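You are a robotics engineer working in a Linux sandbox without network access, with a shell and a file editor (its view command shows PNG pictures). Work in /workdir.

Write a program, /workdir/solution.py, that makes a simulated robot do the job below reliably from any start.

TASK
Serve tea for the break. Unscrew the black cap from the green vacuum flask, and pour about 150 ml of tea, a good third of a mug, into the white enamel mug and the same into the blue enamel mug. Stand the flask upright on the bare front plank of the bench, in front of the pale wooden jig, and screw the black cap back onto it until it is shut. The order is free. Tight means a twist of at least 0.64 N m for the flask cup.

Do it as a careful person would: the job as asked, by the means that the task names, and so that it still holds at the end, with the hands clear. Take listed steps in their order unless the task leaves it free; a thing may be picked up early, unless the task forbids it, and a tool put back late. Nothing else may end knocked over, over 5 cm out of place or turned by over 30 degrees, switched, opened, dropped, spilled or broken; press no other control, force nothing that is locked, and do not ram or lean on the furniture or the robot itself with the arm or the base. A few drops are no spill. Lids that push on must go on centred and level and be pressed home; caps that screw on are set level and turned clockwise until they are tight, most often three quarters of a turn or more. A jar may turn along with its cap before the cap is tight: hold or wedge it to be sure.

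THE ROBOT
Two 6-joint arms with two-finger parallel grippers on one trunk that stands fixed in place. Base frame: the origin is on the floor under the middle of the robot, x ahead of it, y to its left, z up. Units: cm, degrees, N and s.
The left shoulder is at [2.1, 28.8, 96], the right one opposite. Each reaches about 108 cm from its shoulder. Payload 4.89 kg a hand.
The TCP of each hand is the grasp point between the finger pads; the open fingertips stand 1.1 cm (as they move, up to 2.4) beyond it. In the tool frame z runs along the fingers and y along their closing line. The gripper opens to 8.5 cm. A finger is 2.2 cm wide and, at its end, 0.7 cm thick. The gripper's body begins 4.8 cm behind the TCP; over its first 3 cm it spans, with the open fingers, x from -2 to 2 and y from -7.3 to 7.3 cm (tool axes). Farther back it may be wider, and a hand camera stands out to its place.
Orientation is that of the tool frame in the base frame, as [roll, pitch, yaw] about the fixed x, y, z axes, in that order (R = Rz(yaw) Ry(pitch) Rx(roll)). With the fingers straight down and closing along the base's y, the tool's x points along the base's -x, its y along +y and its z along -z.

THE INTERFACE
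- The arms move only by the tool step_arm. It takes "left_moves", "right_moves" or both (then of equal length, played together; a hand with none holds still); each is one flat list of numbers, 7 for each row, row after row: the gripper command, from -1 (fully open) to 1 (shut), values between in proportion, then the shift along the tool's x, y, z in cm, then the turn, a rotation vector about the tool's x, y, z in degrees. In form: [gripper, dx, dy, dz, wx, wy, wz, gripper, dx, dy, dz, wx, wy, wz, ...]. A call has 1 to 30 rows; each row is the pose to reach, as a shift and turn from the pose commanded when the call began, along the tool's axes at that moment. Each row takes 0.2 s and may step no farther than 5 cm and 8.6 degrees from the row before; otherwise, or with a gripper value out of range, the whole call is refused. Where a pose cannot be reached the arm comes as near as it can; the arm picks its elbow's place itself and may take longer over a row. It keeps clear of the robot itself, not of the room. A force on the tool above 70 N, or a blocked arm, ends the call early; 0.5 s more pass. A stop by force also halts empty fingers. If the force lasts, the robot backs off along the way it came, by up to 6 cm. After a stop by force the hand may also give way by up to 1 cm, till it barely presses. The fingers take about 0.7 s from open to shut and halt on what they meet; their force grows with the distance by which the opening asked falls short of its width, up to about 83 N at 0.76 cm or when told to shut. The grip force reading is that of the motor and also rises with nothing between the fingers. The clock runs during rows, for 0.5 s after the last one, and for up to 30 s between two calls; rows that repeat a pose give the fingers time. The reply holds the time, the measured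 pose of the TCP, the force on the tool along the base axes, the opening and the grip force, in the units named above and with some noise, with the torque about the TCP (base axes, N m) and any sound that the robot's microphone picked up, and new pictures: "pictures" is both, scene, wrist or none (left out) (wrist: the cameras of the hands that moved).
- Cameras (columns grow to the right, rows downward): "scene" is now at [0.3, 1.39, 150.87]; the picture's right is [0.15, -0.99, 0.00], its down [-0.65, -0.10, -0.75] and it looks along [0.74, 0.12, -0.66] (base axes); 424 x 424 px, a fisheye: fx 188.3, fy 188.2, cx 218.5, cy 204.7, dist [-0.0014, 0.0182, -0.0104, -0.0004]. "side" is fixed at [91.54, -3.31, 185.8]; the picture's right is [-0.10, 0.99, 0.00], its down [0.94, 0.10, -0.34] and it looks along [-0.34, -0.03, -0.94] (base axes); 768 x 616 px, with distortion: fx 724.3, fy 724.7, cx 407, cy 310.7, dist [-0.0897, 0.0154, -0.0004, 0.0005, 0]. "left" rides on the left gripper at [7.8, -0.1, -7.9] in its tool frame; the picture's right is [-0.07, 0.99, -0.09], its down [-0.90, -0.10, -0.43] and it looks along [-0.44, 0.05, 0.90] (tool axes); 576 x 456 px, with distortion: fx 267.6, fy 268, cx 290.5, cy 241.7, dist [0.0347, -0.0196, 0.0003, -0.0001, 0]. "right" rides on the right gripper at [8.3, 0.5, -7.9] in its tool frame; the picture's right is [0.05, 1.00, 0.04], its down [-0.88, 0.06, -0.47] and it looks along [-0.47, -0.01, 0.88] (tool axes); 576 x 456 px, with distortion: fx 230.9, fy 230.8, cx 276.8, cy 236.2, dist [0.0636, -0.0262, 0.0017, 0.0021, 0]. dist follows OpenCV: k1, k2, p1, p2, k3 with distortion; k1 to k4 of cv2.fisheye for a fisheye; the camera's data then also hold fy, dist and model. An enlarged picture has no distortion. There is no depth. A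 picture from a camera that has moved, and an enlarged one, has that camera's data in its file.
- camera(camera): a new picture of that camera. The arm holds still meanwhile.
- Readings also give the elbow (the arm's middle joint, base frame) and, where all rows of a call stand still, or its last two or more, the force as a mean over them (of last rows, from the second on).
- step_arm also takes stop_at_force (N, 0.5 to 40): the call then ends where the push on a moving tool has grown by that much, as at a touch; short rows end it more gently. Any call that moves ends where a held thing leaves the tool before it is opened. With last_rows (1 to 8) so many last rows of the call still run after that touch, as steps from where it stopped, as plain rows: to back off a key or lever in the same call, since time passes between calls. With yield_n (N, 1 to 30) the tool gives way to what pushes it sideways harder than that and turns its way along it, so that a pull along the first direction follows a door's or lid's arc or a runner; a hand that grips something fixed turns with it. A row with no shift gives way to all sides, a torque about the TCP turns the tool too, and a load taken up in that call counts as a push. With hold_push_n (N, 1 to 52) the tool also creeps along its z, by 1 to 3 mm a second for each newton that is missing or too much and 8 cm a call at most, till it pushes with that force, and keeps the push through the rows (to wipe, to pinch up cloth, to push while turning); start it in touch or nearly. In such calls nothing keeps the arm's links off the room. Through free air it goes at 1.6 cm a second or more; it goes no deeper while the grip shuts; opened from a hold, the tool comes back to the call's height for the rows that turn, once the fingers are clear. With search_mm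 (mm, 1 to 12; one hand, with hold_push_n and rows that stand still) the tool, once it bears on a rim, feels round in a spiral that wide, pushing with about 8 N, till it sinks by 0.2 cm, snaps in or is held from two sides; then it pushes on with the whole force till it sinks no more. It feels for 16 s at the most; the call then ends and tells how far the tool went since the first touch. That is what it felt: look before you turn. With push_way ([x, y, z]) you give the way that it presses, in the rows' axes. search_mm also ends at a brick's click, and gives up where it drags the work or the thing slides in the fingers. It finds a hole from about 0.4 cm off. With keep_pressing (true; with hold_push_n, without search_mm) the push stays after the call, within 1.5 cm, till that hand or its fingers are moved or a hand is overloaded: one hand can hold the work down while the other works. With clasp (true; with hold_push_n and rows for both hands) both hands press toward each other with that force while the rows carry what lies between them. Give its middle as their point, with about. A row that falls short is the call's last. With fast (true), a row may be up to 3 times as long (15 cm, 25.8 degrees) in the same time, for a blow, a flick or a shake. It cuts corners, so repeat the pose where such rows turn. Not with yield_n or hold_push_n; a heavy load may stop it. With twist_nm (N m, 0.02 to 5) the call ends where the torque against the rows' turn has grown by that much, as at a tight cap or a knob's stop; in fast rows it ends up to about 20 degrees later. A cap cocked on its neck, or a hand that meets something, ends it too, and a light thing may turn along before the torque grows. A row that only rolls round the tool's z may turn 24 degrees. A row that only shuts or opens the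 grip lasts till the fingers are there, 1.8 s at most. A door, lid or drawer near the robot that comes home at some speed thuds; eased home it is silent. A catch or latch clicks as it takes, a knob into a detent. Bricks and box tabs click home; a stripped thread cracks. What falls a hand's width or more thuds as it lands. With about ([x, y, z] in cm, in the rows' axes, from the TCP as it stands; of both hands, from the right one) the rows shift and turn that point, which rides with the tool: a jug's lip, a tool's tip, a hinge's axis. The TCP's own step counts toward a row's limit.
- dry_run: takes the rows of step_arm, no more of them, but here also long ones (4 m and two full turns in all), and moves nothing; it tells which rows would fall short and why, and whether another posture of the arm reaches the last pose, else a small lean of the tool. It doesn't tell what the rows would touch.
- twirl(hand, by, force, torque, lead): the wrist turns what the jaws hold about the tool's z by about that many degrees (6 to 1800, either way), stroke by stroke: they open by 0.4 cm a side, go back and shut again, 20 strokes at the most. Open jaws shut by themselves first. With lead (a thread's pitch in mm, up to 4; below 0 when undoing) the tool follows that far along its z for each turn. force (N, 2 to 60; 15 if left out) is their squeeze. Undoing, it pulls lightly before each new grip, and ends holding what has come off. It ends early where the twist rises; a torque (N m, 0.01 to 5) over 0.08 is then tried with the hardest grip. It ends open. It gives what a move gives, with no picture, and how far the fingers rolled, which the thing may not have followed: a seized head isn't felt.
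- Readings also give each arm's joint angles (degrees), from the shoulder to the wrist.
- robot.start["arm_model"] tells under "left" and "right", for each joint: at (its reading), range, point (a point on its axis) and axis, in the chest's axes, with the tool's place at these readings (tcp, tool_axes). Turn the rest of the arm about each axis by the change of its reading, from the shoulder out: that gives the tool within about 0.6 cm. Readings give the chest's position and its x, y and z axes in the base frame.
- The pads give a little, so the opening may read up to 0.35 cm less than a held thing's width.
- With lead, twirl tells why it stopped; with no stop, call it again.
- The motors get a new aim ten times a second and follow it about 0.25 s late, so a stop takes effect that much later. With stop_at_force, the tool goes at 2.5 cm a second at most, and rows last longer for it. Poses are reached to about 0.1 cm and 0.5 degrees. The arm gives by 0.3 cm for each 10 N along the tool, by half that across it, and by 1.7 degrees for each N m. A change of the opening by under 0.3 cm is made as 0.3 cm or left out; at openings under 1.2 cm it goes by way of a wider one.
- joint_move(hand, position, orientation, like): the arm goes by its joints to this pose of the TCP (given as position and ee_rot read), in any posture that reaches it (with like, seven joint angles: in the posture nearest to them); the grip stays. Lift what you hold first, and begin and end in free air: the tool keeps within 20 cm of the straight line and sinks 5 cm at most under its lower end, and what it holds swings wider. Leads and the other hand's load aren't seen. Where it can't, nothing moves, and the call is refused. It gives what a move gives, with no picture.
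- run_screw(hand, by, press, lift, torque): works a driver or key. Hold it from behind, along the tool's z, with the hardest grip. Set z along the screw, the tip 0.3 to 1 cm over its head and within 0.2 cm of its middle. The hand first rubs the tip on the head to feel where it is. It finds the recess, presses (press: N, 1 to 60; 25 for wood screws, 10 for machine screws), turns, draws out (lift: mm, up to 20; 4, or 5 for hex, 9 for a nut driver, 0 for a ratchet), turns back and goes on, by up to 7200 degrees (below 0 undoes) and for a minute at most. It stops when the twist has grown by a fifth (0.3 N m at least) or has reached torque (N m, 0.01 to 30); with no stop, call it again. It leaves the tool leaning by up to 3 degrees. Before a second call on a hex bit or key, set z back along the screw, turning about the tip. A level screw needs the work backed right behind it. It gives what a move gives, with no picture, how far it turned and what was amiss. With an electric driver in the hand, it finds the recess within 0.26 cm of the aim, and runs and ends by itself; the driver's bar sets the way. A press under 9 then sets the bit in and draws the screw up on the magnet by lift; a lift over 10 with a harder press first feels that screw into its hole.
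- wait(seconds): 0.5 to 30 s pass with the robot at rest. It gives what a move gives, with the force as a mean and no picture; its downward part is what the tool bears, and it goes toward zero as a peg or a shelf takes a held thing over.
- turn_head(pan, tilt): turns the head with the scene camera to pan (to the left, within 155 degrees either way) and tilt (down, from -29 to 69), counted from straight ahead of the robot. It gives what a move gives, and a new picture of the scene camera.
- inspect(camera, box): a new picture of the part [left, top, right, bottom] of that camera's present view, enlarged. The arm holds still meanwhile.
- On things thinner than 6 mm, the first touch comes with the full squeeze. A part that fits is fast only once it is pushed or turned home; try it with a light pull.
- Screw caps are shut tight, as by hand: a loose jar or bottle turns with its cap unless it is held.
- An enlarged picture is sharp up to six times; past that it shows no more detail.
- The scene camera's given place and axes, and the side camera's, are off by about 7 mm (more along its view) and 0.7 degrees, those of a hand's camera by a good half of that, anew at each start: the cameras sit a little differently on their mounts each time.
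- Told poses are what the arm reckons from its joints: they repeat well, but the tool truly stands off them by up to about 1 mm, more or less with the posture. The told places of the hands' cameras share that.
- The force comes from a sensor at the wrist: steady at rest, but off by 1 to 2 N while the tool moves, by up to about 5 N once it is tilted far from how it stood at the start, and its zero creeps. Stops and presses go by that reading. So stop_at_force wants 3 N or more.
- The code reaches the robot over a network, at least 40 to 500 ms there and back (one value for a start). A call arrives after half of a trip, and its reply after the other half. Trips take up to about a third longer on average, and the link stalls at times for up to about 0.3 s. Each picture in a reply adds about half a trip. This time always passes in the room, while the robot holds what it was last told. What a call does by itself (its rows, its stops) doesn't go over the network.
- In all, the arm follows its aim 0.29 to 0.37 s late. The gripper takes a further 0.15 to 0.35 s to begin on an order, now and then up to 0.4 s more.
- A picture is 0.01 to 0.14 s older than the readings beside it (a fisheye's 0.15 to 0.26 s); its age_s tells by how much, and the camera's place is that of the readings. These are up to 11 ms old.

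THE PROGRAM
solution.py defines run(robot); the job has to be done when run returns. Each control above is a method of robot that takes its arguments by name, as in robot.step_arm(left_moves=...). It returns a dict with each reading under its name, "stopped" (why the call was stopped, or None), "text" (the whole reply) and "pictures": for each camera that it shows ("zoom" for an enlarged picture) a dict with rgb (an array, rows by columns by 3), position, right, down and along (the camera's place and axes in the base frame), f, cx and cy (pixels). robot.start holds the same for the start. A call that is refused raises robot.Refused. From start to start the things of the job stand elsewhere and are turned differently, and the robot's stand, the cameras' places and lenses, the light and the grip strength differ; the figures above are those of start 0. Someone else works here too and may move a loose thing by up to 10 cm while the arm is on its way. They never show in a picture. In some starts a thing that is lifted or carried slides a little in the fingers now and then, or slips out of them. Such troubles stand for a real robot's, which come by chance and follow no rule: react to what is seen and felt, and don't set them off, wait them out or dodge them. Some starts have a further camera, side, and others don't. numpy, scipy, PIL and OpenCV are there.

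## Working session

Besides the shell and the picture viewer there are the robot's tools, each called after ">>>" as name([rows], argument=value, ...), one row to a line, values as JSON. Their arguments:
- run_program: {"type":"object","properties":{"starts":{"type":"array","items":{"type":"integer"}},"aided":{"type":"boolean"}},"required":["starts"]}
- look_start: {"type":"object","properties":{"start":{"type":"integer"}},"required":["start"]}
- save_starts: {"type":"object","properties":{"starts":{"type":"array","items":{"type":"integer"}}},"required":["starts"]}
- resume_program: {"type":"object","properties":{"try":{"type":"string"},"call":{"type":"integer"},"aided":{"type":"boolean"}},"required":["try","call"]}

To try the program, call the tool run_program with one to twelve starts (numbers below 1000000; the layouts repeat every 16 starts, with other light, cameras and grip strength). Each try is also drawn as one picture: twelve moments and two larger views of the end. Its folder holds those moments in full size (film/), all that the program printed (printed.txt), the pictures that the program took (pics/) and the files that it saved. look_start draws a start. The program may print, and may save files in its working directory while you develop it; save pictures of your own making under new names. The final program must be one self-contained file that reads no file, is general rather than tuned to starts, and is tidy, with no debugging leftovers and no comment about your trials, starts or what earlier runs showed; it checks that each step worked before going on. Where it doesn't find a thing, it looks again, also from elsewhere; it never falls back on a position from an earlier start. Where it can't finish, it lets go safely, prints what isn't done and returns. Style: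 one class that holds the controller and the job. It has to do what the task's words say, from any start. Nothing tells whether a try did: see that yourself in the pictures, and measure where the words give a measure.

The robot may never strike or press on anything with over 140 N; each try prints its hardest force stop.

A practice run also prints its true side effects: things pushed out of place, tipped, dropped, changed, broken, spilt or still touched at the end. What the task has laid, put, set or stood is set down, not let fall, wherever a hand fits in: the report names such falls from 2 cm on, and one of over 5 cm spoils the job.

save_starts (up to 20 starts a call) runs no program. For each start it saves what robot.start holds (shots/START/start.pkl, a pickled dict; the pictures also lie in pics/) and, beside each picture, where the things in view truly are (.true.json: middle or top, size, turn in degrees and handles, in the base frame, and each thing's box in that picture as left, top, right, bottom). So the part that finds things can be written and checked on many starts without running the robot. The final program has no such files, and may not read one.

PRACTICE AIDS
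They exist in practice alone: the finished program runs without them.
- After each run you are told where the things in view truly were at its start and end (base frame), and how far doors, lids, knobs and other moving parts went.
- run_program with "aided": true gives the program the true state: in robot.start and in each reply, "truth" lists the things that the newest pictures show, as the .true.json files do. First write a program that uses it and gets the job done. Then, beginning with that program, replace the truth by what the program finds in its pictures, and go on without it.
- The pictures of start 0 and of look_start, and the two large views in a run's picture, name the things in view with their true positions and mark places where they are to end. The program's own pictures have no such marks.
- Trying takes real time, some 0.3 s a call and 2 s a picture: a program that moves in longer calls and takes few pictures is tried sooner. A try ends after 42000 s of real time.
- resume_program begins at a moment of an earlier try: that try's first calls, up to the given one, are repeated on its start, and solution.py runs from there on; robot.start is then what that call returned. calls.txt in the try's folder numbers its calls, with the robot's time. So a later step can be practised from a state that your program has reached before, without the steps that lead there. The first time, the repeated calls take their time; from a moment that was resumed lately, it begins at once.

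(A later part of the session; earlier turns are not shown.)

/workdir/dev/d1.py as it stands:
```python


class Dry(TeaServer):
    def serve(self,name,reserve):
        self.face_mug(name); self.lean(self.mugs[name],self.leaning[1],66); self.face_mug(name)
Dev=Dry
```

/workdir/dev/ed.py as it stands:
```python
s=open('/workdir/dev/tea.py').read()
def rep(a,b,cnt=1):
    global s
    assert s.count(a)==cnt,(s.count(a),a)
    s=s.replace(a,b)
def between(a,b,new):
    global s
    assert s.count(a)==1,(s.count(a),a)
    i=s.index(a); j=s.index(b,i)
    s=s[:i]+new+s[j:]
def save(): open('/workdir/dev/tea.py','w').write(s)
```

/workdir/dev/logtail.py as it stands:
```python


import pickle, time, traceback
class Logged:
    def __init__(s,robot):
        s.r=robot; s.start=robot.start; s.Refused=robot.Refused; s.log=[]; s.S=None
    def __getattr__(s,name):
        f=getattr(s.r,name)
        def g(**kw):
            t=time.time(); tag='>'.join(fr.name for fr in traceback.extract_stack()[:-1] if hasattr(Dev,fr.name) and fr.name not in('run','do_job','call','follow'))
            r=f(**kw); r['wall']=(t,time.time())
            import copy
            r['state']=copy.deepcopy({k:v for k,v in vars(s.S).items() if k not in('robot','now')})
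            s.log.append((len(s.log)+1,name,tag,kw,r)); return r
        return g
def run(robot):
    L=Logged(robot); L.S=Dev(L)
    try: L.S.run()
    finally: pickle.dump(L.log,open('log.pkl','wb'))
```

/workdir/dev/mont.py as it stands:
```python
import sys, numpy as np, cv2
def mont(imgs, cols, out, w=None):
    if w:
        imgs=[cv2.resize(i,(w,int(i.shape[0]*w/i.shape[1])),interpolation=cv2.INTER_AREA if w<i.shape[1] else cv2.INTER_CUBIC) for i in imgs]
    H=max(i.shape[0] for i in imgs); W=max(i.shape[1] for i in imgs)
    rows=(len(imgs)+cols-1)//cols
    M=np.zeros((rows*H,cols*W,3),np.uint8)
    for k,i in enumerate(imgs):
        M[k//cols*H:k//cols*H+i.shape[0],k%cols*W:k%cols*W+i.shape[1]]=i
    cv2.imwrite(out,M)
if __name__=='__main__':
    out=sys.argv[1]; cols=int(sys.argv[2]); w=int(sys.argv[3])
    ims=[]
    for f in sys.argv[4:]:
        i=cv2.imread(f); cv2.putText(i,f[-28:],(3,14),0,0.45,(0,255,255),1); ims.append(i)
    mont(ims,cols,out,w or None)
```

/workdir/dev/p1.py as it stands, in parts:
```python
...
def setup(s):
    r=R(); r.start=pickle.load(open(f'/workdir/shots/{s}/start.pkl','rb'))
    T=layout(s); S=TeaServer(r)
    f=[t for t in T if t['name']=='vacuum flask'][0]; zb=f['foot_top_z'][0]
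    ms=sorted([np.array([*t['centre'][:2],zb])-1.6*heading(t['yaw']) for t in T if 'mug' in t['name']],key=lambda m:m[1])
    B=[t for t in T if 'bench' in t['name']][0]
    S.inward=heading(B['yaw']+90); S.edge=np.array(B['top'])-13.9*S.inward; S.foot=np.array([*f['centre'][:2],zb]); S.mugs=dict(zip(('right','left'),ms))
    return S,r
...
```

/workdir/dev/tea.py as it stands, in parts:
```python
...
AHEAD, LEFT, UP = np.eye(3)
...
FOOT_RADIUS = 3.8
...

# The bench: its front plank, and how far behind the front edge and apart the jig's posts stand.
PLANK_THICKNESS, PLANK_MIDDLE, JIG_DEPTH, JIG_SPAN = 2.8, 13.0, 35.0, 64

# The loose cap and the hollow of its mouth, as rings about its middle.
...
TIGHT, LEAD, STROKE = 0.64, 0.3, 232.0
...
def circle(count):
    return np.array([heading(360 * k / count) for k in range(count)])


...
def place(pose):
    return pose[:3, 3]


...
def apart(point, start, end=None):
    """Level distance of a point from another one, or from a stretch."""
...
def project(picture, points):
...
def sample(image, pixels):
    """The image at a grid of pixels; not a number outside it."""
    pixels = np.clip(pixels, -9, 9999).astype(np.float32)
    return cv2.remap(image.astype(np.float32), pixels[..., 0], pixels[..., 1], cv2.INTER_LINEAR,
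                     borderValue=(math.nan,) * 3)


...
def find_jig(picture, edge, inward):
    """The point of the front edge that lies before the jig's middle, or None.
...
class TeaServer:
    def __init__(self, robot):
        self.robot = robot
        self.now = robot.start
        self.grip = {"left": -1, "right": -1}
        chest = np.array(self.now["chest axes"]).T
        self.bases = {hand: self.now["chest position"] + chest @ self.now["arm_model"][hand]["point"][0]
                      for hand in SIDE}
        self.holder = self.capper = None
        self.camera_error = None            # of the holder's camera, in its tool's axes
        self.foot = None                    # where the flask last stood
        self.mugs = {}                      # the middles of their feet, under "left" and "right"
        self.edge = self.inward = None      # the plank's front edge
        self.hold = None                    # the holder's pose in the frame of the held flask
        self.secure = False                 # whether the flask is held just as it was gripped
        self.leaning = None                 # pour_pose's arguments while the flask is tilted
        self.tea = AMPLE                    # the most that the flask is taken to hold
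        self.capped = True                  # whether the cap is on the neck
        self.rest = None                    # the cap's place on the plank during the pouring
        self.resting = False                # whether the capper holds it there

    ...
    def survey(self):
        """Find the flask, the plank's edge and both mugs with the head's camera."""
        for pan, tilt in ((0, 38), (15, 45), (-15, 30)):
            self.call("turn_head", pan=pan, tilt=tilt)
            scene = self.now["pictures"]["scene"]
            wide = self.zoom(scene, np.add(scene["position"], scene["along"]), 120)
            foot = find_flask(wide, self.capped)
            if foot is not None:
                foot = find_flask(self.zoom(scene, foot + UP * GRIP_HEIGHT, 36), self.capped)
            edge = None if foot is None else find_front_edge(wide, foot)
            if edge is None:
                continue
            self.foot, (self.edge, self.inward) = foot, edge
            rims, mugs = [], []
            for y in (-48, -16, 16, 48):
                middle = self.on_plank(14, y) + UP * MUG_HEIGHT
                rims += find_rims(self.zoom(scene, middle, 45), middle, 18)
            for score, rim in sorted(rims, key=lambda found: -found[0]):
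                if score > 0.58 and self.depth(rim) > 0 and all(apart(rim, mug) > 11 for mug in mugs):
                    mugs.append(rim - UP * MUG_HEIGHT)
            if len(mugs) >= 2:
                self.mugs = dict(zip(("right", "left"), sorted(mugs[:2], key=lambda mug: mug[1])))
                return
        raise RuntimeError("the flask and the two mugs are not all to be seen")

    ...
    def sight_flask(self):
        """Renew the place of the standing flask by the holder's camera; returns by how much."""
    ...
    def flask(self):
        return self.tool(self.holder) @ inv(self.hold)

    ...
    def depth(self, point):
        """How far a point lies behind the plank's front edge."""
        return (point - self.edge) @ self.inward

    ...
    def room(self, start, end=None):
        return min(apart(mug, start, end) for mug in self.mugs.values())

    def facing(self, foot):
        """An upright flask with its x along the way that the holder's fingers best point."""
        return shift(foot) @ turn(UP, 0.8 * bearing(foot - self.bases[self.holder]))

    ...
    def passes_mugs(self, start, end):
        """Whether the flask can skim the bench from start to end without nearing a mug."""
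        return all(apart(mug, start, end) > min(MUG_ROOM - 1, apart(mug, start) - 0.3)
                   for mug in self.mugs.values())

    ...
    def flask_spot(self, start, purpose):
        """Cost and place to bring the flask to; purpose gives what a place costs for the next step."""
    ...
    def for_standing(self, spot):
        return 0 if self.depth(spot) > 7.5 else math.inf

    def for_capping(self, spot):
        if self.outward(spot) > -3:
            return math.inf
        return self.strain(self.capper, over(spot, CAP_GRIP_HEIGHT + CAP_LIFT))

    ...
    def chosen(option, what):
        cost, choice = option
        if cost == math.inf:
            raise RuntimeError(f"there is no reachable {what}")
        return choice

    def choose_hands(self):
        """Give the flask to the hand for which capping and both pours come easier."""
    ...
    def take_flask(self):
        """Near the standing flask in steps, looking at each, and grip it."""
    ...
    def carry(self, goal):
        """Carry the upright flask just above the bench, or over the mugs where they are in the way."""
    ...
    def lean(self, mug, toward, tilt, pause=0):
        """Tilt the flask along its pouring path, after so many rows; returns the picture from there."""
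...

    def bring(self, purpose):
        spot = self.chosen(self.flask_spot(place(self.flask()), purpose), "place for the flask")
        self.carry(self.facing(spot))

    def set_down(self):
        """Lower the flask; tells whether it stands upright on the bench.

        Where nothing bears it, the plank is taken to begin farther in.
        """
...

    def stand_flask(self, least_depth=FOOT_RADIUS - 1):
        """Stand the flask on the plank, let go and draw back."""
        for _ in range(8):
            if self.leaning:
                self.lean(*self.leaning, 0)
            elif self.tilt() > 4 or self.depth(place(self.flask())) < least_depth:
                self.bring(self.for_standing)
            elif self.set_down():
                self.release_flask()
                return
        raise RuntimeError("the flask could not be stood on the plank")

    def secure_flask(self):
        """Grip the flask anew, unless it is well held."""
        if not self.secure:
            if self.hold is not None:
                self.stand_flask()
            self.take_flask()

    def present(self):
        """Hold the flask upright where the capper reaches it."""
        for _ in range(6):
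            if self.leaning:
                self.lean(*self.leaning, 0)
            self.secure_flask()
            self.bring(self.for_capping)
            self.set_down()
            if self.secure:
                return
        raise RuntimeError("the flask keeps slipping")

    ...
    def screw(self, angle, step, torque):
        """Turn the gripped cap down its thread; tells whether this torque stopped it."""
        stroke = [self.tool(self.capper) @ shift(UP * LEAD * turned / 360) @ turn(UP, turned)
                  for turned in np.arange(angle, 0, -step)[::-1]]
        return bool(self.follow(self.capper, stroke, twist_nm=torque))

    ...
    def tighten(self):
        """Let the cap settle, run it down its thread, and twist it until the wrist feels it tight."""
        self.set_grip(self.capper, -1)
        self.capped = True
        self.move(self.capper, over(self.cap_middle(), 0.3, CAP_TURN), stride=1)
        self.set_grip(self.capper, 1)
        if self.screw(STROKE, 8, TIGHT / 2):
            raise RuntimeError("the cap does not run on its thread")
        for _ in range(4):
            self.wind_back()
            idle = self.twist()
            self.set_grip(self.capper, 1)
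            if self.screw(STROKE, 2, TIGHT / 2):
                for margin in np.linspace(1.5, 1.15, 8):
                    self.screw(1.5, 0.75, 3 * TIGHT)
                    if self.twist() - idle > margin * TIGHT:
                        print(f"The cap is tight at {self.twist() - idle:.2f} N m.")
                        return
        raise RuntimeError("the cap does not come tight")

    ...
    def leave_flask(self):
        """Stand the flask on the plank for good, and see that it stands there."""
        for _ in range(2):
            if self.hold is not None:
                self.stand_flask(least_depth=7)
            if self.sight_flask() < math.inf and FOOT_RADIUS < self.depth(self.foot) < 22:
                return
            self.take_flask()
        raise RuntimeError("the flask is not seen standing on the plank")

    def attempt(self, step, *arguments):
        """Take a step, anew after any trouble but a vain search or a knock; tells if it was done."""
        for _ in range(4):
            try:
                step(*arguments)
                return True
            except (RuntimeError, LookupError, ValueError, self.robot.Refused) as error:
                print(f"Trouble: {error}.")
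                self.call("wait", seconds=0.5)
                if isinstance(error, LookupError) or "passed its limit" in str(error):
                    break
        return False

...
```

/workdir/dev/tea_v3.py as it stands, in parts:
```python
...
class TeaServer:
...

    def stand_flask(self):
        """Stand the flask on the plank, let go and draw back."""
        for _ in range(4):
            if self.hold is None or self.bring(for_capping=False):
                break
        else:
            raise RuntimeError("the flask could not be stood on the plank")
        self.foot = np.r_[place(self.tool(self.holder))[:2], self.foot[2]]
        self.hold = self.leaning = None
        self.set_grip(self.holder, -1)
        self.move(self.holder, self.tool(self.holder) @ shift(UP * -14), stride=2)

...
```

View /workdir/dev/m1.png

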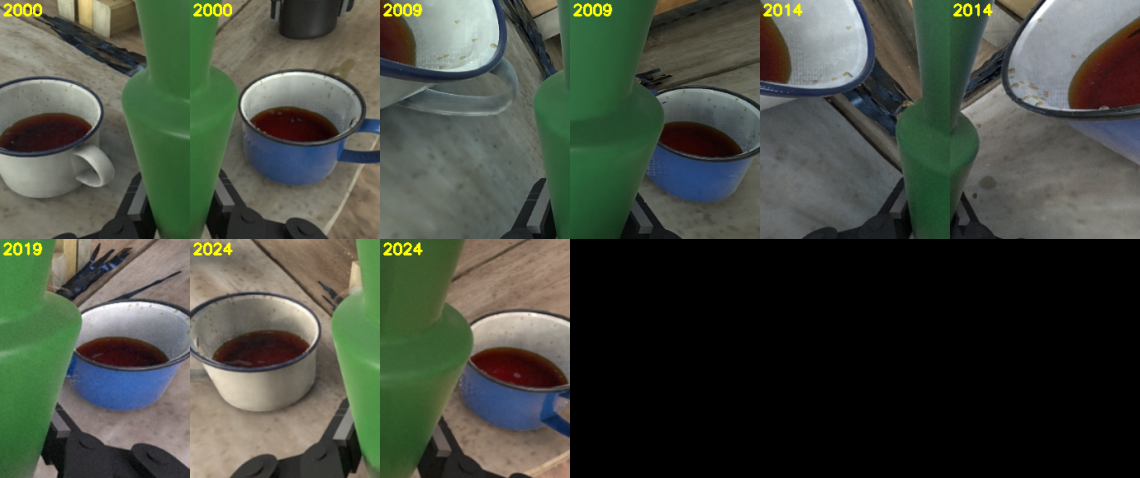

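```bash
cd /workdir/dev && cat > j2.py <<'E'
import pickle
from tea import *
from mont import mont
ims={}
for s,z,e,inw,c in pickle.load(open('jig.pkl','rb')):
    j=find_jig(z,e,inw); d,a=np.mgrid[30:0:-0.2,28:-28:-0.2][...,None]
    im=np.nan_to_num(sample(z['rgb'],project(z,j+d*inw+a*np.cross(UP,inw))))[...,::-1].astype(np.uint8).copy()
    cv2.circle(im,(140,int((30-11)/0.2)),19,(0,0,255),1); cv2.line(im,(0,75),(279,75),(0,255,255),1); cv2.putText(im,str(s%16),(2,145),0,0.5,(255,255,255),1); ims[s%16]=im
mont([ims[k] for k in sorted(ims)],4,'m1.png')
E
python j2.py
```

```text
(no output)
```

View /workdir/dev/m1.png

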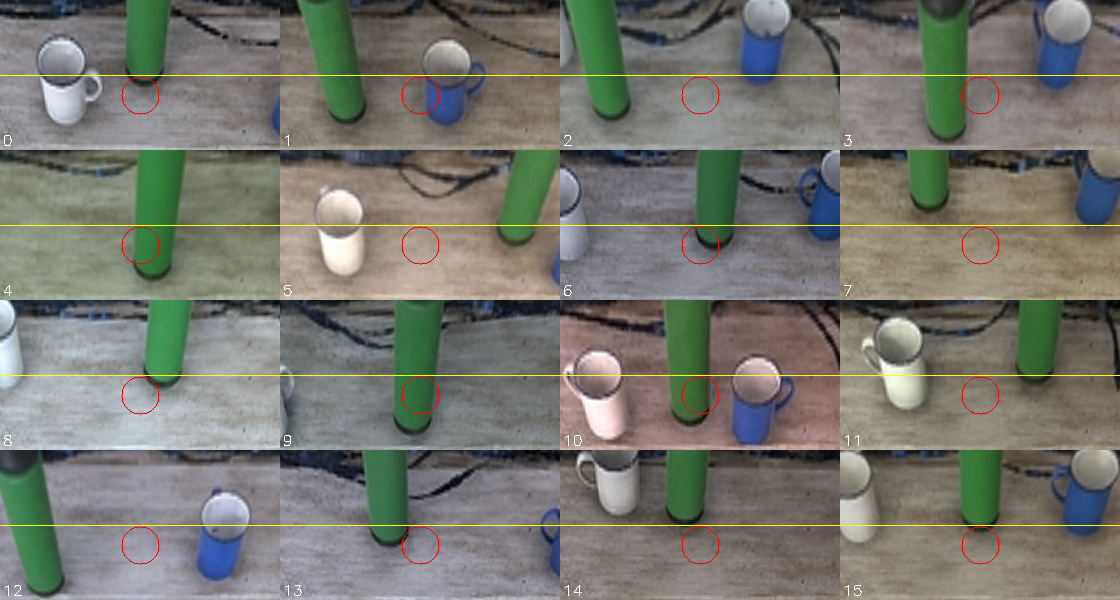

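```bash
cd /workdir/dev && cat > e12.py <<'E'
from ed import *
rep('''# The bench: its front plank, and how far behind the front edge and apart the jig's posts stand.
PLANK_THICKNESS, PLANK_MIDDLE, JIG_DEPTH, JIG_SPAN = 2.8, 13.0, 35.0, 64
''','''# The bench: the front plank, the depths of its bare middle and of the jig's posts, and their span.
PLANK_THICKNESS, BARE_DEPTH, JIG_DEPTH, JIG_SPAN = 2.8, 12.0, 35.0, 64
''')
rep('''        self.hold = None                    # the holder's''','''        self.jig = None                     # the point of that edge before the jig's middle
        self.hold = None                    # the holder's''')
rep('''"""Find the flask, the plank's edge and both mugs with the head's camera."""''','''"""Find the flask, the plank's edge, the jig and both mugs with the head's camera."""''')
rep('''            rims, mugs = [], []
''','''            if self.jig is None:
                self.jig = find_jig(wide, *edge)
            rims, mugs = [], []
''')
rep('''            if len(mugs) >= 2:
''','''            if len(mugs) >= 2 and self.jig is not None:
''')
rep('''"the flask and the two mugs are not all to be seen"''','''"the flask, the jig and the two mugs are not all to be seen"''')
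rep('''    def for_capping(self, spot):''','''    def for_leaving(self, spot):
        return self.for_standing(spot) + 0.8 * apart(spot, self.jig + BARE_DEPTH * self.inward)

    def for_capping(self, spot):''')
rep('''    def bring(self, purpose):
        spot = self.chosen(self.flask_spot(place(self.flask()), purpose), "place for the flask")
        self.carry(self.facing(spot))
''','''    def bring(self, purpose):
        """Right the flask and carry it to the best place for a purpose; returns that place."""
        if self.leaning:
            self.lean(*self.leaning, 0)
        spot = self.chosen(self.flask_spot(place(self.flask()), purpose), "place for the flask")
        self.carry(self.facing(spot))
        return spot
''')
rep('''        for _ in range(6):
            if self.leaning:
                self.lean(*self.leaning, 0)
            self.secure_flask()
''','''        for _ in range(6):
            self.secure_flask()
''')
rep('''    def stand_flask(self, least_depth=FOOT_RADIUS - 1):''','''    def stand_flask(self):''')
rep('''self.depth(place(self.flask())) < least_depth:''','''self.depth(place(self.flask())) < FOOT_RADIUS:''')
between('''        """Stand the flask on the plank for good''','''    def attempt(''','''        """Stand the flask on the plank before the jig, and see that it stands there."""
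        for _ in range(4):
            if self.hold is None:
                self.take_flask()
            spot = self.bring(self.for_leaving)
            self.stand_flask()
            if self.sight_flask() < math.inf and apart(self.foot, spot) < 3:
                return
        raise RuntimeError("the flask is not seen standing before the jig")

''')
rep('''np.linspace(1.5, 1.15, 8):
                    self.screw(1.5, 0.75, 3 * TIGHT)''','''np.linspace(1.5, 1.2, 16):
                    self.screw(1, 0.5, 2 * TIGHT)''')
save()
E
python e12.py; cat > j3.py <<'E'
from p1 import *
for s in range(16):
    S,r=setup(s); S.choose_hands(); al=np.cross(UP,S.inward); S.jig=S.edge-3.3*al
    c,w=S.flask_spot(S.foot,S.for_capping); c,e=S.flask_spot(w,S.for_leaving)
    print(s,'%.0f'%c,'d%.0f a%.0f r%.0f'%(S.depth(e),(e-S.edge)@al,S.room(e)),'' if S.passes_mugs(w,e) else 'OVER',end=' | ')
E
python j3.py | tail -1; cat tea.py d1.py logtail.py > ../solution.py
```

```text
0 1 d12 a-3 r15  | 1 10 d14 a6 r15  | 2 3 d11 a-2 r15  | 3 0 d12 a-3 r17  | 4 2 d12 a-2 r35  | 5 1 d12 a-4 r16  | 6 1 d12 a-3 r26  | 7 1 d12 a-3 r24  | 8 1 d12 a-4 r28  | 9 1 d12 a-3 r30  | 10 3 d14 a-0 r16  | 11 1 d12 a-4 r15  | 12 1 d12 a-4 r15  | 13 1 d12 a-3 r30  | 14 1 d12 a-4 r19  | 15 0 d12 a-3 r21  | 
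```

>>> run_program(starts=[123,124,125,126,128,129,132,133,136,138], aided=true)

```text
start 123: the program ran to its end; ended at 459 s after 198 calls; force stops 0; side effects: none; picture: runs/028_start123/film.png
truly, at the start (base frame, cm): vacuum flask middle [89.2, -18.4, 89.4], turned -162.0 degrees; enamel mug middle [87.6, 8.9, 80.8], turned 73.0 degrees; enamel mug middle [78.2, -41.8, 80.8], turned 131.0 degrees; bare bench front top [87.7, -4.5, 76.8], turned -95.0 degrees; flask cup middle [89.2, -18.4, 100.0], turned -162.0 degrees
truly, at the end (base frame, cm): vacuum flask middle [84.1, -8.0, 89.4], turned -157.0 degrees; enamel mug middle [87.6, 8.9, 80.8], turned 73.0 degrees; enamel mug middle [78.2, -41.8, 80.8], turned 131.0 degrees; bare bench front top [87.7, -4.5, 76.8], turned -95.0 degrees; flask cup middle [84.1, -8.0, 100.0], turned 158.0 degrees; raffia tie middle [99.5, -14.5, 77.3]; raffia tie middle [101.7, -10.1, 77.0]; raffia tie middle [103.1, -13.4, 77.0]; raffia tie middle [104.1, -11.2, 77.0]; raffia tie middle [105.1, -13.1, 77.5]; raffia tie middle [105.3, -12.7, 77.5]; raffia tie middle [105.4, -7.4, 77.0]; raffia tie middle [105.8, -15.2, 77.2]; raffia tie middle [106.1, -9.5, 77.0]; raffia tie middle [106.6, -13.3, 77.0]; red-marked batten middle [114.1, -12.1, 83.9], turned -95.0 degrees
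Trouble: the left hand was stopped: stopped in row 9 (left hand): the held thing left the tool; the commanded pose is now the measured one.
The cap is tight at 0.86 N m.
Tea is served.

start 124: the program ran to its end; ended at 468 s after 202 calls; force stops 0; side effects: none; picture: runs/028_start124/film.png
truly, at the start (base frame, cm): vacuum flask middle [73.6, 17.5, 89.2], turned 170.0 degrees; enamel mug middle [81.3, 39.4, 80.5], turned 111.0 degrees; enamel mug middle [78.2, -16.0, 80.5], turned 11.0 degrees; bare bench front top [83.4, 1.6, 76.6], turned -91.0 degrees; flask cup middle [73.6, 17.5, 99.7], turned 170.0 degrees
truly, at the end (base frame, cm): vacuum flask middle [81.2, 0.0, 89.2], turned 157.0 degrees; enamel mug middle [81.3, 39.4, 80.5], turned 111.0 degrees; enamel mug middle [78.2, -16.0, 80.5], turned 11.0 degrees; bare bench front top [83.4, 1.6, 76.6], turned -91.0 degrees; flask cup middle [81.2, 0.0, 99.7], turned 80.0 degrees; raffia tie middle [97.7, -2.5, 76.8]; raffia tie middle [98.5, -5.5, 76.9]; raffia tie middle [99.4, -5.6, 76.8]; raffia tie middle [100.3, -3.7, 76.8]; raffia tie middle [101.3, 0.2, 76.8]; raffia tie middle [100.5, -5.8, 77.2]; raffia tie middle [102.1, -1.9, 76.8]; raffia tie middle [101.8, -5.3, 77.0]; raffia tie middle [102.0, -5.2, 77.2]; raffia tie middle [102.9, -5.6, 76.8]; red-marked batten middle [110.3, -3.8, 83.6], turned -91.0 degrees
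Trouble: the right hand was stopped: stopped in row 13 (right hand): the held thing left the tool; the commanded pose is now the measured one.
The cap is tight at 1.02 N m.
Tea is served.

start 125: the program ran to its end; ended at 254 s after 110 calls; force stops 0; side effects: none; picture: runs/028_start125/film.png
truly, at the start (base frame, cm): vacuum flask middle [83.1, 16.0, 90.0], turned -115.0 degrees; enamel mug middle [82.1, 54.2, 81.3], turned -128.0 degrees; enamel mug middle [81.5, -18.8, 81.3], turned 83.0 degrees; bare bench front top [83.1, 13.1, 77.3], turned -83.0 degrees; flask cup middle [83.1, 16.0, 100.6], turned -33.0 degrees
truly, at the end (base frame, cm): vacuum flask middle [81.0, 10.0, 90.0], turned -120.0 degrees; enamel mug middle [82.1, 54.2, 81.3], turned -128.0 degrees; enamel mug middle [81.5, -18.8, 81.3], turned 83.0 degrees; bare bench front top [83.1, 13.1, 77.3], turned -83.0 degrees; flask cup middle [81.0, 10.0, 100.5], turned -102.0 degrees; raffia tie middle [97.2, 5.6, 77.7]; raffia tie middle [98.7, 10.8, 77.5]; raffia tie middle [100.5, 10.0, 77.5]; raffia tie middle [100.5, 8.5, 77.9]; raffia tie middle [101.0, 13.9, 77.5]; raffia tie middle [100.2, 6.6, 77.6]; raffia tie middle [100.3, 5.2, 77.9]; raffia tie middle [102.1, 12.0, 77.5]; raffia tie middle [103.3, 8.0, 77.7]; raffia tie middle [103.4, 8.4, 77.5]; red-marked batten middle [110.5, 11.2, 84.4], turned -83.0 degrees
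The cap is tight at 1.32 N m.
Tea is served.

start 126: the program ran to its end; ended at 238 s after 117 calls; force stops 0; side effects: none; picture: runs/028_start126/film.png
truly, at the start (base frame, cm): vacuum flask middle [85.1, -1.7, 88.8], turned 0.0 degrees; enamel mug middle [87.0, 12.9, 80.1], turned 98.0 degrees; enamel mug middle [86.1, -40.9, 80.1], turned 6.0 degrees; bare bench front top [80.7, -1.7, 76.2], turned -88.0 degrees
truly, at the end (base frame, cm): vacuum flask middle [78.1, -6.0, 88.8], turned 0.0 degrees; enamel mug middle [87.0, 12.9, 80.1], turned 98.0 degrees; enamel mug middle [86.1, -40.9, 80.1], turned 6.0 degrees; bare bench front top [80.7, -1.7, 76.2], turned -88.0 degrees; flask cup middle [78.1, -6.0, 99.3], turned 135.0 degrees; raffia tie middle [95.8, -5.1, 76.4]; raffia tie middle [96.7, -7.0, 76.7]; raffia tie middle [97.1, -8.4, 76.4]; raffia tie middle [98.1, -7.8, 76.7]; raffia tie middle [97.9, -6.1, 76.4]; raffia tie middle [98.7, -7.1, 76.7]; raffia tie middle [98.6, -2.2, 76.4]; raffia tie middle [99.5, -4.3, 76.4]; raffia tie middle [100.3, -7.8, 76.6]; raffia tie middle [100.6, -7.9, 76.4]; red-marked batten middle [107.9, -5.7, 83.2], turned -88.0 degrees
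The cap is tight at 1.21 N m.
Tea is served.

start 128: the program ran to its end; ended at 383 s after 206 calls; force stops 0; side effects: none; picture: runs/028_start128/film.png
truly, at the start (base frame, cm): vacuum flask middle [83.7, -4.7, 89.3], turned 156.0 degrees; enamel mug middle [75.6, 9.2, 80.6], turned -100.0 degrees; enamel mug middle [73.1, -34.7, 80.6], turned -171.0 degrees; bare bench front top [81.2, -0.8, 76.6], turned -89.0 degrees
truly, at the end (base frame, cm): vacuum flask middle [78.8, -6.1, 89.3], turned -155.0 degrees; enamel mug middle [75.6, 9.2, 80.6], turned -100.0 degrees; enamel mug middle [73.1, -34.7, 80.6], turned -171.0 degrees; bare bench front top [81.2, -0.8, 76.6], turned -89.0 degrees; flask cup middle [78.8, -6.1, 99.8], turned -105.0 degrees; raffia tie middle [94.1, -3.9, 76.8]; raffia tie middle [97.1, -6.4, 77.2]; raffia tie middle [97.3, -7.6, 77.1]; raffia tie middle [97.5, -7.9, 76.8]; raffia tie middle [98.3, -5.5, 76.8]; raffia tie middle [99.1, -1.6, 76.8]; raffia tie middle [98.9, -6.5, 77.2]; raffia tie middle [100.0, -3.6, 76.8]; raffia tie middle [99.6, -7.0, 77.0]; raffia tie middle [101.0, -7.3, 76.8]; red-marked batten middle [108.3, -5.2, 83.7], turned -89.0 degrees
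The cap is tight at 0.99 N m.
Tea is served.

start 129: the program ran to its end; ended at 232 s after 115 calls; force stops 0; side effects: none; picture: runs/028_start129/film.png
truly, at the start (base frame, cm): vacuum flask middle [75.4, 17.3, 88.7], turned 18.0 degrees; enamel mug middle [79.8, 37.3, 80.0], turned -176.0 degrees; enamel mug middle [76.1, -3.7, 80.0], turned -84.0 degrees; bare bench front top [80.9, 5.6, 76.0], turned -89.0 degrees; flask cup middle [75.4, 17.3, 99.2], turned 18.0 degrees
truly, at the end (base frame, cm): vacuum flask middle [80.2, 12.0, 88.7], turned 15.0 degrees; enamel mug middle [79.8, 37.3, 80.0], turned -176.0 degrees; enamel mug middle [76.1, -3.7, 80.0], turned -84.0 degrees; bare bench front top [80.9, 5.6, 76.0], turned -89.0 degrees; flask cup middle [80.2, 12.0, 99.2], turned 106.0 degrees; raffia tie middle [92.1, -2.1, 76.3]; raffia tie middle [95.9, 1.9, 76.2]; raffia tie middle [98.9, 4.8, 76.2]; raffia tie middle [97.2, -0.7, 76.5]; raffia tie middle [98.1, 0.9, 76.2]; raffia tie middle [97.2, -1.5, 76.2]; raffia tie middle [98.0, -1.2, 76.6]; raffia tie middle [99.8, 2.7, 76.2]; raffia tie middle [99.5, -0.6, 76.5]; raffia tie middle [100.8, -0.9, 76.2]; red-marked batten middle [108.1, 1.2, 83.1], turned -89.0 degrees
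The cap is tight at 0.99 N m.
Tea is served.

start 132: the program ran to its end; ended at 253 s after 117 calls; force stops 0; side effects: none; picture: runs/028_start132/film.png
truly, at the start (base frame, cm): vacuum flask middle [79.0, -15.3, 90.4], turned -125.0 degrees; enamel mug middle [80.9, 23.7, 81.8], turned -168.0 degrees; enamel mug middle [84.5, -45.3, 81.8], turned 114.0 degrees; bare bench front top [86.3, -9.8, 77.8], turned -96.0 degrees; flask cup middle [79.0, -15.3, 101.0], turned -125.0 degrees
truly, at the end (base frame, cm): vacuum flask middle [84.5, -12.0, 90.4], turned -118.0 degrees; enamel mug middle [80.9, 23.7, 81.8], turned -168.0 degrees; enamel mug middle [84.5, -45.3, 81.8], turned 114.0 degrees; bare bench front top [86.3, -9.8, 77.8], turned -96.0 degrees; flask cup middle [84.5, -12.0, 101.0], turned -82.0 degrees; raffia tie middle [101.1, -15.4, 78.0]; raffia tie middle [101.1, -19.8, 78.2]; raffia tie middle [101.5, -18.9, 78.0]; raffia tie middle [102.1, -18.4, 78.4]; raffia tie middle [102.7, -16.6, 78.0]; raffia tie middle [103.1, -17.7, 78.4]; raffia tie middle [103.9, -12.8, 78.0]; raffia tie middle [104.5, -18.4, 78.3]; raffia tie middle [104.6, -15.0, 78.0]; raffia tie middle [105.1, -18.7, 78.0]; red-marked batten middle [112.6, -17.6, 84.9], turned -96.0 degrees
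The cap is tight at 1.01 N m.
Tea is served.

start 133: the program ran to its end; ended at 252 s after 116 calls; force stops 0; side effects: none; picture: runs/028_start133/film.png
truly, at the start (base frame, cm): vacuum flask middle [83.5, -16.1, 88.9], turned -143.0 degrees; enamel mug middle [76.0, 18.2, 80.2], turned 32.0 degrees; enamel mug middle [75.0, -28.7, 80.2], turned -150.0 degrees; bare bench front top [81.1, 6.1, 76.3], turned -84.0 degrees; flask cup middle [83.5, -16.1, 99.4], turned -143.0 degrees
truly, at the end (base frame, cm): vacuum flask middle [79.8, 1.9, 88.9], turned -136.0 degrees; enamel mug middle [76.0, 18.2, 80.2], turned 32.0 degrees; enamel mug middle [75.0, -28.7, 80.2], turned -150.0 degrees; bare bench front top [81.1, 6.1, 76.3], turned -84.0 degrees; flask cup middle [79.8, 1.9, 99.4], turned -39.0 degrees; raffia tie middle [95.3, 0.0, 76.6]; raffia tie middle [95.1, -3.1, 76.7]; raffia tie middle [96.6, 3.6, 76.5]; raffia tie middle [97.8, 0.3, 76.5]; raffia tie middle [98.5, 2.7, 76.5]; raffia tie middle [99.0, 6.7, 76.5]; raffia tie middle [99.0, 0.4, 76.9]; raffia tie middle [100.1, 4.7, 76.5]; raffia tie middle [100.2, 1.2, 76.8]; raffia tie middle [101.3, 1.1, 76.5]; red-marked batten middle [108.5, 3.8, 83.3], turned -84.0 degrees
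The cap is tight at 1.03 N m.
Tea is served.

start 136: the program ran to its end; ended at 316 s after 189 calls; force stops 0; side effects: none; picture: runs/028_start136/film.png
truly, at the start (base frame, cm): vacuum flask middle [91.7, -16.3, 89.0], turned -91.0 degrees; enamel mug middle [92.4, 16.2, 80.4], turned 156.0 degrees; enamel mug middle [79.7, -48.2, 80.4], turned 171.0 degrees; bare bench front top [90.1, -8.5, 76.4], turned -93.0 degrees
truly, at the end (base frame, cm): vacuum flask middle [89.4, -13.9, 89.0], turned -88.0 degrees; enamel mug middle [92.4, 16.2, 80.4], turned 156.0 degrees; enamel mug middle [79.7, -48.2, 80.4], turned 171.0 degrees; bare bench front top [90.1, -8.5, 76.4], turned -93.0 degrees; flask cup middle [89.4, -13.9, 99.6], turned -8.0 degrees; raffia tie middle [104.3, -16.6, 76.8]; raffia tie middle [104.7, -13.4, 76.6]; raffia tie middle [105.9, -16.7, 76.6]; raffia tie middle [106.4, -16.0, 76.9]; raffia tie middle [106.9, -14.4, 76.6]; raffia tie middle [107.3, -16.9, 77.0]; raffia tie middle [107.9, -10.5, 76.6]; raffia tie middle [108.7, -12.7, 76.6]; raffia tie middle [109.3, -15.0, 77.0]; raffia tie middle [109.4, -16.4, 76.6]; red-marked batten middle [116.9, -14.8, 83.5], turned -93.0 degrees
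The cap is tight at 1.07 N m.
Tea is served.

start 138: the program ran to its end; ended at 244 s after 115 calls; force stops 0; side effects: none; picture: runs/028_start138/film.png
truly, at the start (base frame, cm): vacuum flask middle [81.4, 6.9, 88.9], turned 174.0 degrees; enamel mug middle [78.9, 24.5, 80.3], turned 70.0 degrees; enamel mug middle [79.0, -6.9, 80.3], turned -76.0 degrees; flask cup middle [81.4, 6.9, 99.5], turned -160.0 degrees
truly, at the end (base frame, cm): vacuum flask middle [86.8, 8.1, 88.9], turned 175.0 degrees; enamel mug middle [78.9, 24.5, 80.3], turned 70.0 degrees; enamel mug middle [79.0, -6.9, 80.3], turned -76.0 degrees; flask cup middle [86.8, 8.1, 99.5], turned -119.0 degrees; raffia tie middle [98.7, 2.8, 76.7]; raffia tie middle [101.2, 5.0, 76.5]; raffia tie middle [103.6, 1.9, 76.5]; raffia tie middle [103.7, 2.0, 76.9]; raffia tie middle [104.3, 4.3, 76.5]; raffia tie middle [104.7, 3.1, 76.9]; raffia tie middle [104.8, 2.0, 76.8]; raffia tie middle [104.9, 8.2, 76.5]; raffia tie middle [105.9, 6.2, 76.5]; raffia tie middle [107.0, 2.6, 76.5]; red-marked batten middle [114.3, 5.0, 83.4], turned -87.0 degrees; green-marked batten middle [118.5, 2.2, 83.4], turned -87.0 degrees
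The cap is tight at 1.19 N m.
Tea is served.
```

```bash
cd /workdir/dev; cp tea.py ../solution.py; wc -l ../solution.py; python -c "import ast;ast.parse(open('/workdir/solution.py').read())"; python ev.py '028*' 300 | head -120
```

```text
1229 ../solution.py
028_start123 right t458 w839 e24 capslide 88 seat_cap>move [-15.1 -12.7  16.4] 180; STOP 88 seat_cap>move  the held thing left the tool; the commanded ; capslide 100 peer_at>move [15.7 23.6 16.4] 180; capslide 102 peer_at>move [ -0.7 -10.8   0.2] 180; capslide 104 pick_cap>move [  0.2   0.3 -23. ] 180; capslide 105 pick_cap>probe [
028_start124 left t467 w871 e11 slide 81 lean>guide [-0.4 -0.   0.1]; capslide 88 seat_cap>move [25.1 -8.4 23.1] 154; STOP 88 seat_cap>move  the held thing left the tool; the commanded ; capslide 89 attempt [3.9 0.2 0.9] 176; capslide 100 peer_at>move [-38.7   5.2  11.8] 176; capslide 102 peer_at>move [10.3  2.7 -2.5] 176; capslid
028_start125 left t253 w491 e27 STOP 94 tighten>screw  the torque grew by the amount asked; the com
028_start126 right t238 w483 e31 SEARCH 91 stopped in row 3 (left hand): it sank and bears again, or is held from two sides; the commanded pose is now the measured one; STOP 101 tighten>screw  the torque grew by the amount asked; the com
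028_start128 left t383 w781 e38 slide 59 carry>guide [-0.5 -0.   0. ]; slide 96 lean>guide [-0.5  0.  -0.1]; slide 124 lean>guide [-0.6 -0.   0. ]; slide 146 lean>guide [-0.4 -0.  -0. ]; SEARCH 180 stopped in row 3 (right hand): it sank and bears again, or is held from two sides; the commanded pose is now the measured one; STOP 19
028_start129 left t232 w463 e24 STOP 99 tighten>screw  the torque grew by the amount asked; the com
028_start132 right t252 w543 e27 slide 67 lean>guide [-0.3 -0.1 -0.2]; SEARCH 91 stopped in row 3 (left hand): it sank and bears again, or is held from two sides; the commanded pose is now the measured one; STOP 101 tighten>screw  the torque grew by the amount asked; the com
028_start133 left t251 w529 e36 STOP 101 tighten>screw  the torque grew by the amount asked; the com
028_start136 right t316 w710 e29 capslide 57 rest_cap>probe [ 0.   0.2 -1.2] 0; slide 61 carry>guide [-0.4 -0.  -0.1]; slide 92 carry>guide [-0.3  0.   0. ]; STOP 173 tighten>screw  the torque grew by the amount asked; the com; slide 182 carry>guide [-0.5 -0.   0. ]
028_start138 right t244 w461 e28 STOP 99 tighten>screw  the torque grew by the amount asked; the com
```

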